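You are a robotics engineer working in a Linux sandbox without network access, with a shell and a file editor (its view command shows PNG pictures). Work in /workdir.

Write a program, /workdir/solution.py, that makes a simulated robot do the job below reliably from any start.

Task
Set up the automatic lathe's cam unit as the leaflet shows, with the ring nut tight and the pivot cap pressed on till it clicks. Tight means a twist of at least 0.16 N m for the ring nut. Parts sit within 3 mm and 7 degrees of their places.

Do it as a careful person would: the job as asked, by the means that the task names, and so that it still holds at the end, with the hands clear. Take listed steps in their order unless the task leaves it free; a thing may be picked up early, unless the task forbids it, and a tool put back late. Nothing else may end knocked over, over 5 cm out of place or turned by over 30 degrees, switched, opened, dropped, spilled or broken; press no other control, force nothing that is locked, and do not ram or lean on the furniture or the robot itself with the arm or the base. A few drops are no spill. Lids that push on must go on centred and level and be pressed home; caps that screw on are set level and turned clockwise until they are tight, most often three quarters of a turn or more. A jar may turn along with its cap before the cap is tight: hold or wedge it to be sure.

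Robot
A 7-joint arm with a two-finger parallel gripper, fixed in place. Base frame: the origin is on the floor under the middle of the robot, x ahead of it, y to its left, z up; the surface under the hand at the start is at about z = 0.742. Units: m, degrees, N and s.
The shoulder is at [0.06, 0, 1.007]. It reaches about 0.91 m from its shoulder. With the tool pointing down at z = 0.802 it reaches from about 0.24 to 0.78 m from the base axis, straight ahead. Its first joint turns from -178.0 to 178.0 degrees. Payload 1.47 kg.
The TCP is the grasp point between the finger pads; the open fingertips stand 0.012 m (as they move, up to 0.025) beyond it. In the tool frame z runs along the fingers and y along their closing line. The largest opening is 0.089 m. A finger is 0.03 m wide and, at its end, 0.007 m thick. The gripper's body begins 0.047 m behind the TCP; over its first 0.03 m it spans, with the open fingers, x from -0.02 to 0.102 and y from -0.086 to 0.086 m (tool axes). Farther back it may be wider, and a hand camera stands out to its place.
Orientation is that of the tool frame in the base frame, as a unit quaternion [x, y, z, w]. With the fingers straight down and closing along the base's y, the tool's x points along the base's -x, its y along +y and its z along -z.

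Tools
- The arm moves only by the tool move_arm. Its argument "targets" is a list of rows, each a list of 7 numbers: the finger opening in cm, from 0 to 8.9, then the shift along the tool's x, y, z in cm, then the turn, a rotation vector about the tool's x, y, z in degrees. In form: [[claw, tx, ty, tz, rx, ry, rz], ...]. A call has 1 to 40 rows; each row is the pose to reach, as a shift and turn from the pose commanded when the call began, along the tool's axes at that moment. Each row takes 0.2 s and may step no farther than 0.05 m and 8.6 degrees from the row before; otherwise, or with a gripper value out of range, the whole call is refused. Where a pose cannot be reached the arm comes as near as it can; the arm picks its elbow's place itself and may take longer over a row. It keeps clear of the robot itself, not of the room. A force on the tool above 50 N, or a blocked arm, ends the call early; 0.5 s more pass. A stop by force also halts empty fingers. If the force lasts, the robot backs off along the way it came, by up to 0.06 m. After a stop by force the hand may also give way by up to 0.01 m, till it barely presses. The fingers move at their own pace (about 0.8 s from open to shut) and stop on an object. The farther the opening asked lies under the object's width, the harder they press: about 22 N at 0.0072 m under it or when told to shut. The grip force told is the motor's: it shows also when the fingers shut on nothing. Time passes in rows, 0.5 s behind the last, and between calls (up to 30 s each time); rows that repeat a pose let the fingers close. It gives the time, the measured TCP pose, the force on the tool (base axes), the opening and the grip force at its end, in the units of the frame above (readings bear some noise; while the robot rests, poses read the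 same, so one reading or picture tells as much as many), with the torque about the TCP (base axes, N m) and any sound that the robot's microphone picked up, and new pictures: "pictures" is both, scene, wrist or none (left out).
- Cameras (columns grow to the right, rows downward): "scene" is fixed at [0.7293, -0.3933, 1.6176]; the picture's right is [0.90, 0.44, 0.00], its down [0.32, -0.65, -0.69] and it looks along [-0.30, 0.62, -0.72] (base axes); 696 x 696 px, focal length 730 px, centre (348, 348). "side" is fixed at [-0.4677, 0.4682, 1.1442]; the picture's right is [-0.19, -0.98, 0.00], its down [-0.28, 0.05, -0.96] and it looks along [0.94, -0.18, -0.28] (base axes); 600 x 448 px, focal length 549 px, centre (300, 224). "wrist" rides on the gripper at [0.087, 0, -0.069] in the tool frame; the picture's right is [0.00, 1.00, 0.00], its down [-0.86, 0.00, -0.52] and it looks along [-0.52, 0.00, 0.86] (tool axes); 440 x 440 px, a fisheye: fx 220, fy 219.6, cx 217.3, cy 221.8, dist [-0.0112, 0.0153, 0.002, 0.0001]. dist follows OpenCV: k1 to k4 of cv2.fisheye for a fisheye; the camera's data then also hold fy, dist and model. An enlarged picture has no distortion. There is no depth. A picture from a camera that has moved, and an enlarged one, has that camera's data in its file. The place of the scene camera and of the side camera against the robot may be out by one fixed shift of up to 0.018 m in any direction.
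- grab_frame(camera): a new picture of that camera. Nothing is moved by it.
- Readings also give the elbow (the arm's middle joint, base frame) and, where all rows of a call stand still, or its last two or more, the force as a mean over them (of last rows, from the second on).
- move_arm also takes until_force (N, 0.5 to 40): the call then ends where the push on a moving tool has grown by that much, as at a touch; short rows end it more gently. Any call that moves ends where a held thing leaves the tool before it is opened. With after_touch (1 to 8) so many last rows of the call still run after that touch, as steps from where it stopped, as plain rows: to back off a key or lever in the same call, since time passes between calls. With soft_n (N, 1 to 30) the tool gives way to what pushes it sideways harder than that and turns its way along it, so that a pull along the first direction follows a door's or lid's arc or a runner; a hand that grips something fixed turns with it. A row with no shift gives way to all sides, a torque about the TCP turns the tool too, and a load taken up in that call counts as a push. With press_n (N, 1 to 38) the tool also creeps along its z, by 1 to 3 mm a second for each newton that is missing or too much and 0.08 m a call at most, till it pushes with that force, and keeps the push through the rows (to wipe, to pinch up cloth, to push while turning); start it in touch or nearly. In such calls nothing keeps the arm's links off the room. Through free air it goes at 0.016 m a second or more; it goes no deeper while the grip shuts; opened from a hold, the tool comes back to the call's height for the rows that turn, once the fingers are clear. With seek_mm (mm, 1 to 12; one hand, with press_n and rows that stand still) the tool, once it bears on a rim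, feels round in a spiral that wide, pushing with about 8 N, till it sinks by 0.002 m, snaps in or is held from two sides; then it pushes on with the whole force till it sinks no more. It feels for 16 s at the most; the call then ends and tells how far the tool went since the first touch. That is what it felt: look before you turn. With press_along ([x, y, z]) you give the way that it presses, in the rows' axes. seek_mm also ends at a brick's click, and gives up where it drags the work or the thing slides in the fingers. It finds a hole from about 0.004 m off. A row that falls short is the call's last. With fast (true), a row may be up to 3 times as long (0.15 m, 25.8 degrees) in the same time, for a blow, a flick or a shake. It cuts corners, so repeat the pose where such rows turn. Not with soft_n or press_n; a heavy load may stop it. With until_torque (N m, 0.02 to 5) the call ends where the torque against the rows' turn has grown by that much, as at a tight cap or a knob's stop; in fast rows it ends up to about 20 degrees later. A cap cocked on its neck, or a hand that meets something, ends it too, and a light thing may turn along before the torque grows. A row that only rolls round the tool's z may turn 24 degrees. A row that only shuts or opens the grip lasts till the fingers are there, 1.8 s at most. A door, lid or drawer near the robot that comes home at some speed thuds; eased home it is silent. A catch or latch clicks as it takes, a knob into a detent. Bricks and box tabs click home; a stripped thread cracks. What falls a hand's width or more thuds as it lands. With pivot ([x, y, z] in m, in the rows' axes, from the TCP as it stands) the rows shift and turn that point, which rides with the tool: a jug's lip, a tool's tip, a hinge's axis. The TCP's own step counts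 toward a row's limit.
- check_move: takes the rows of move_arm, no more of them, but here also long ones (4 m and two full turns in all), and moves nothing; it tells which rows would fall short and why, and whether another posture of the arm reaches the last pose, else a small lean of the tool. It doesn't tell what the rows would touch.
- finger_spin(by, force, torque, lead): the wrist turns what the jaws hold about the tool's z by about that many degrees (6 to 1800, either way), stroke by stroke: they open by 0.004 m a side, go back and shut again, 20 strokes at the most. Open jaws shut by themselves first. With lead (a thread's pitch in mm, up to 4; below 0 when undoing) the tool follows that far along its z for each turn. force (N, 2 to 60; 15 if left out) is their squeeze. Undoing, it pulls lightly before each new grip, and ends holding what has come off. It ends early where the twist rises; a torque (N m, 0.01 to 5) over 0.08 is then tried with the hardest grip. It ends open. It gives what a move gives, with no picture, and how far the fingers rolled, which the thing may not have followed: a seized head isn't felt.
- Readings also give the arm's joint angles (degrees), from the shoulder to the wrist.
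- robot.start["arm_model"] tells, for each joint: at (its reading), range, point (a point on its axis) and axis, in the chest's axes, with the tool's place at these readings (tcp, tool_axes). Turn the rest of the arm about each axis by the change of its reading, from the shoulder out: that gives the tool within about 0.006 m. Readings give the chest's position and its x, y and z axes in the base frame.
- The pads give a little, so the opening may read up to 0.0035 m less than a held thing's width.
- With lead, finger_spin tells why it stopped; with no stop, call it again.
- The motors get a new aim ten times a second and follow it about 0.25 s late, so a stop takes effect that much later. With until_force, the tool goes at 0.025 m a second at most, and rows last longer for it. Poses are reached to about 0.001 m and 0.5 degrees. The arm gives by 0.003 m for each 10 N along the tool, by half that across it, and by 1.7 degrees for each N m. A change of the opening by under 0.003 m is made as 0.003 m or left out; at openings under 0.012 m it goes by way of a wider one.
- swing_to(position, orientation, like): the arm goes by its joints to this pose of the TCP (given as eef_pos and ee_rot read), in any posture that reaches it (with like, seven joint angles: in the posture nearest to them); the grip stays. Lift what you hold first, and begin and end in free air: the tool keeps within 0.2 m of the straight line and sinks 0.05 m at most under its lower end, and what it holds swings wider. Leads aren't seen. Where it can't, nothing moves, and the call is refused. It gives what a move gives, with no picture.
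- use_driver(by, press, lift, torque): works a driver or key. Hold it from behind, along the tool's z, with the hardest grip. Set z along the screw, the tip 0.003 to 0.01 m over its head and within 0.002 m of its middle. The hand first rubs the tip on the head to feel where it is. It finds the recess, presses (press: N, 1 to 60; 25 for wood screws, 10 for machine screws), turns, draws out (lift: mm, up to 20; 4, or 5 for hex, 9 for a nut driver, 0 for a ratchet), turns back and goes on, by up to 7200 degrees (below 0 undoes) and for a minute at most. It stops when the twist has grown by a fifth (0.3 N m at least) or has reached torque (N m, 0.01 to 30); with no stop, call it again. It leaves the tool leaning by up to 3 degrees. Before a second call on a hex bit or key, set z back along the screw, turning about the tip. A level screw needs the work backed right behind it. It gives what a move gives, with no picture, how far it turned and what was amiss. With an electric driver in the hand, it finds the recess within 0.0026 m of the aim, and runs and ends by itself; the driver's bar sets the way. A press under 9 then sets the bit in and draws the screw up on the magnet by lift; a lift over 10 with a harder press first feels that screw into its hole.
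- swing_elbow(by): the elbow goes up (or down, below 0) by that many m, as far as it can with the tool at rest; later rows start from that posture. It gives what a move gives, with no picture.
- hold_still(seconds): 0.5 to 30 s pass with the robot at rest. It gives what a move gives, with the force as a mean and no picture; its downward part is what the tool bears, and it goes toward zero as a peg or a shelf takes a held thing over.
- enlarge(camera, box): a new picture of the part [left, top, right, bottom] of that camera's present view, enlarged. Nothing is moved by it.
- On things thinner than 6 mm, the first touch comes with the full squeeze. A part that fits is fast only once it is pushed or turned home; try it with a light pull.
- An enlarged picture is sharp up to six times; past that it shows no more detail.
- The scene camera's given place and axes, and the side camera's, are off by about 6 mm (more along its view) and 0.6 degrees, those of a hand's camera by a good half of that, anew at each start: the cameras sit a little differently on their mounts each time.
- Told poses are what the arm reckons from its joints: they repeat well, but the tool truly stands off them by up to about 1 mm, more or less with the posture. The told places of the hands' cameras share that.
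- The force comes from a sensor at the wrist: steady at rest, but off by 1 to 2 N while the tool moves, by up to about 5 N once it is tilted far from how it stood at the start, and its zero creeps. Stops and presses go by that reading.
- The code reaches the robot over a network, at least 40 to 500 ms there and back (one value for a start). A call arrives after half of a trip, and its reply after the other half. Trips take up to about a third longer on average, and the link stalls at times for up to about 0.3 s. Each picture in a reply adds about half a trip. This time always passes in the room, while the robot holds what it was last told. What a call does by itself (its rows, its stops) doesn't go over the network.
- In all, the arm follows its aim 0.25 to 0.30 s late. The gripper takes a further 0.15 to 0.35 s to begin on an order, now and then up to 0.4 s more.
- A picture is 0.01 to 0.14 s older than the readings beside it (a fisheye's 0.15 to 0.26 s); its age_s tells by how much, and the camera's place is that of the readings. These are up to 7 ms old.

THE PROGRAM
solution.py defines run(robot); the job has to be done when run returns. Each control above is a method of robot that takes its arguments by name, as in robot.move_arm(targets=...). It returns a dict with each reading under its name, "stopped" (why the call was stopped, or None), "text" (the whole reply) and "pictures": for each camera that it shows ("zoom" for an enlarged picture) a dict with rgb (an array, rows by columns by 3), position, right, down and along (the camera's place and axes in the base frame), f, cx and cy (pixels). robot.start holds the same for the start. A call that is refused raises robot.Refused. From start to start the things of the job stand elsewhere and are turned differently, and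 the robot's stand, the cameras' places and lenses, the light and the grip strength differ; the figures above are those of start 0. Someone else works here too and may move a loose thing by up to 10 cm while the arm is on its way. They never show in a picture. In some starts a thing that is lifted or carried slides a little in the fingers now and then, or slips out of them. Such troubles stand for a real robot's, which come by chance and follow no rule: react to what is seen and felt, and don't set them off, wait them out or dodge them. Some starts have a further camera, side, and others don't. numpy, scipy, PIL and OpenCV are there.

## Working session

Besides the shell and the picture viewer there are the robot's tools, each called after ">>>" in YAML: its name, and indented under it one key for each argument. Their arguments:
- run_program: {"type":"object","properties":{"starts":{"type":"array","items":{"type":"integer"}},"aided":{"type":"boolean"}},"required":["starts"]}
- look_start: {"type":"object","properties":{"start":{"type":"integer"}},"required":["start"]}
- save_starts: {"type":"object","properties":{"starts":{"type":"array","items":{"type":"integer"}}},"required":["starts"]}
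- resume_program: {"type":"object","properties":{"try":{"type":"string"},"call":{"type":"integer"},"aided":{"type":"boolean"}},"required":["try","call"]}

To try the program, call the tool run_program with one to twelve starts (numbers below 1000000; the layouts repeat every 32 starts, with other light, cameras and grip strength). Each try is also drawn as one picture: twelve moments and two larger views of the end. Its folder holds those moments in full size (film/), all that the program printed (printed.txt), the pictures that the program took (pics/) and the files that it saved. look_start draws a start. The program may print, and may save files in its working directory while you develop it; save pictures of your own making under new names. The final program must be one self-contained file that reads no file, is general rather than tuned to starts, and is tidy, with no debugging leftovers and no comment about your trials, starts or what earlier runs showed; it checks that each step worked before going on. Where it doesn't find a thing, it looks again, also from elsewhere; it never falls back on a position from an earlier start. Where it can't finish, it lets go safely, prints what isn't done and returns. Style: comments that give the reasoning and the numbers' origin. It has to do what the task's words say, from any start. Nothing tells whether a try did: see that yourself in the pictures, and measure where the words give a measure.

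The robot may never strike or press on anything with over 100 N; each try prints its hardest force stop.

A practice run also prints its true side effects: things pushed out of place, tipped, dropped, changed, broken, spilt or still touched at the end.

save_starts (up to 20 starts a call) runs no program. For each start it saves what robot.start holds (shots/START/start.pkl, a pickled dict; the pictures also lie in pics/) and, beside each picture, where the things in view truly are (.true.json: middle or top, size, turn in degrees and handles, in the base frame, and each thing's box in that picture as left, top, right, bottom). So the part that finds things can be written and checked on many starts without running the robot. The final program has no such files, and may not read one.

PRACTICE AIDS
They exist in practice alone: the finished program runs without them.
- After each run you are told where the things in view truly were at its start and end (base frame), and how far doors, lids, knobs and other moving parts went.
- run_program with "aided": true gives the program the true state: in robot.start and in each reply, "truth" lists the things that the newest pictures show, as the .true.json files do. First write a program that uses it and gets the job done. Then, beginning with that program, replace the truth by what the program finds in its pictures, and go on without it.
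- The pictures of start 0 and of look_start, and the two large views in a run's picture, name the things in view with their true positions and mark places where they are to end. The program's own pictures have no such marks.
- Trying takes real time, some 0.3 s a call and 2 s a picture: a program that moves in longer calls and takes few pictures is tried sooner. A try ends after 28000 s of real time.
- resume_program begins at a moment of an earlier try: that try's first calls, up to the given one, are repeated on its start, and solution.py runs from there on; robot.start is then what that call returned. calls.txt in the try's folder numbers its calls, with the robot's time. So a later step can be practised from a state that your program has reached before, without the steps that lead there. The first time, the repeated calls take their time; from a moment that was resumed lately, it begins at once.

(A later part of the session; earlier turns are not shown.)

View /workdir/view/final_events2.png

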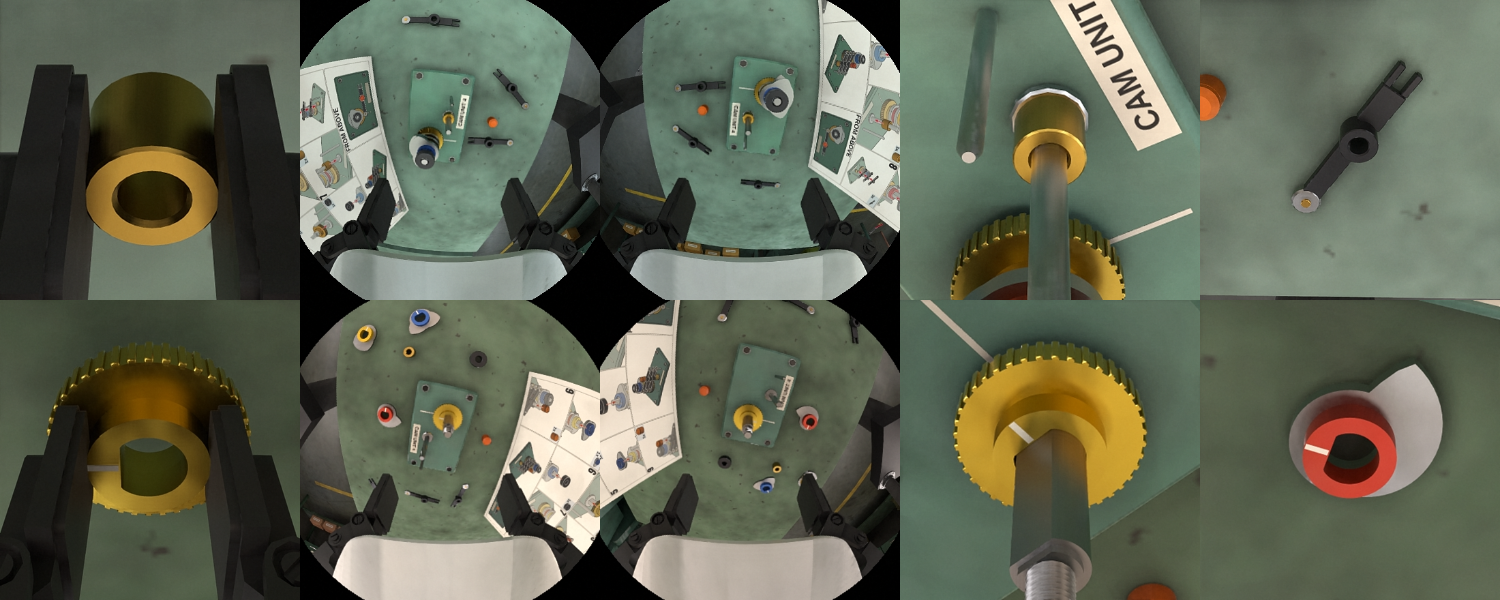

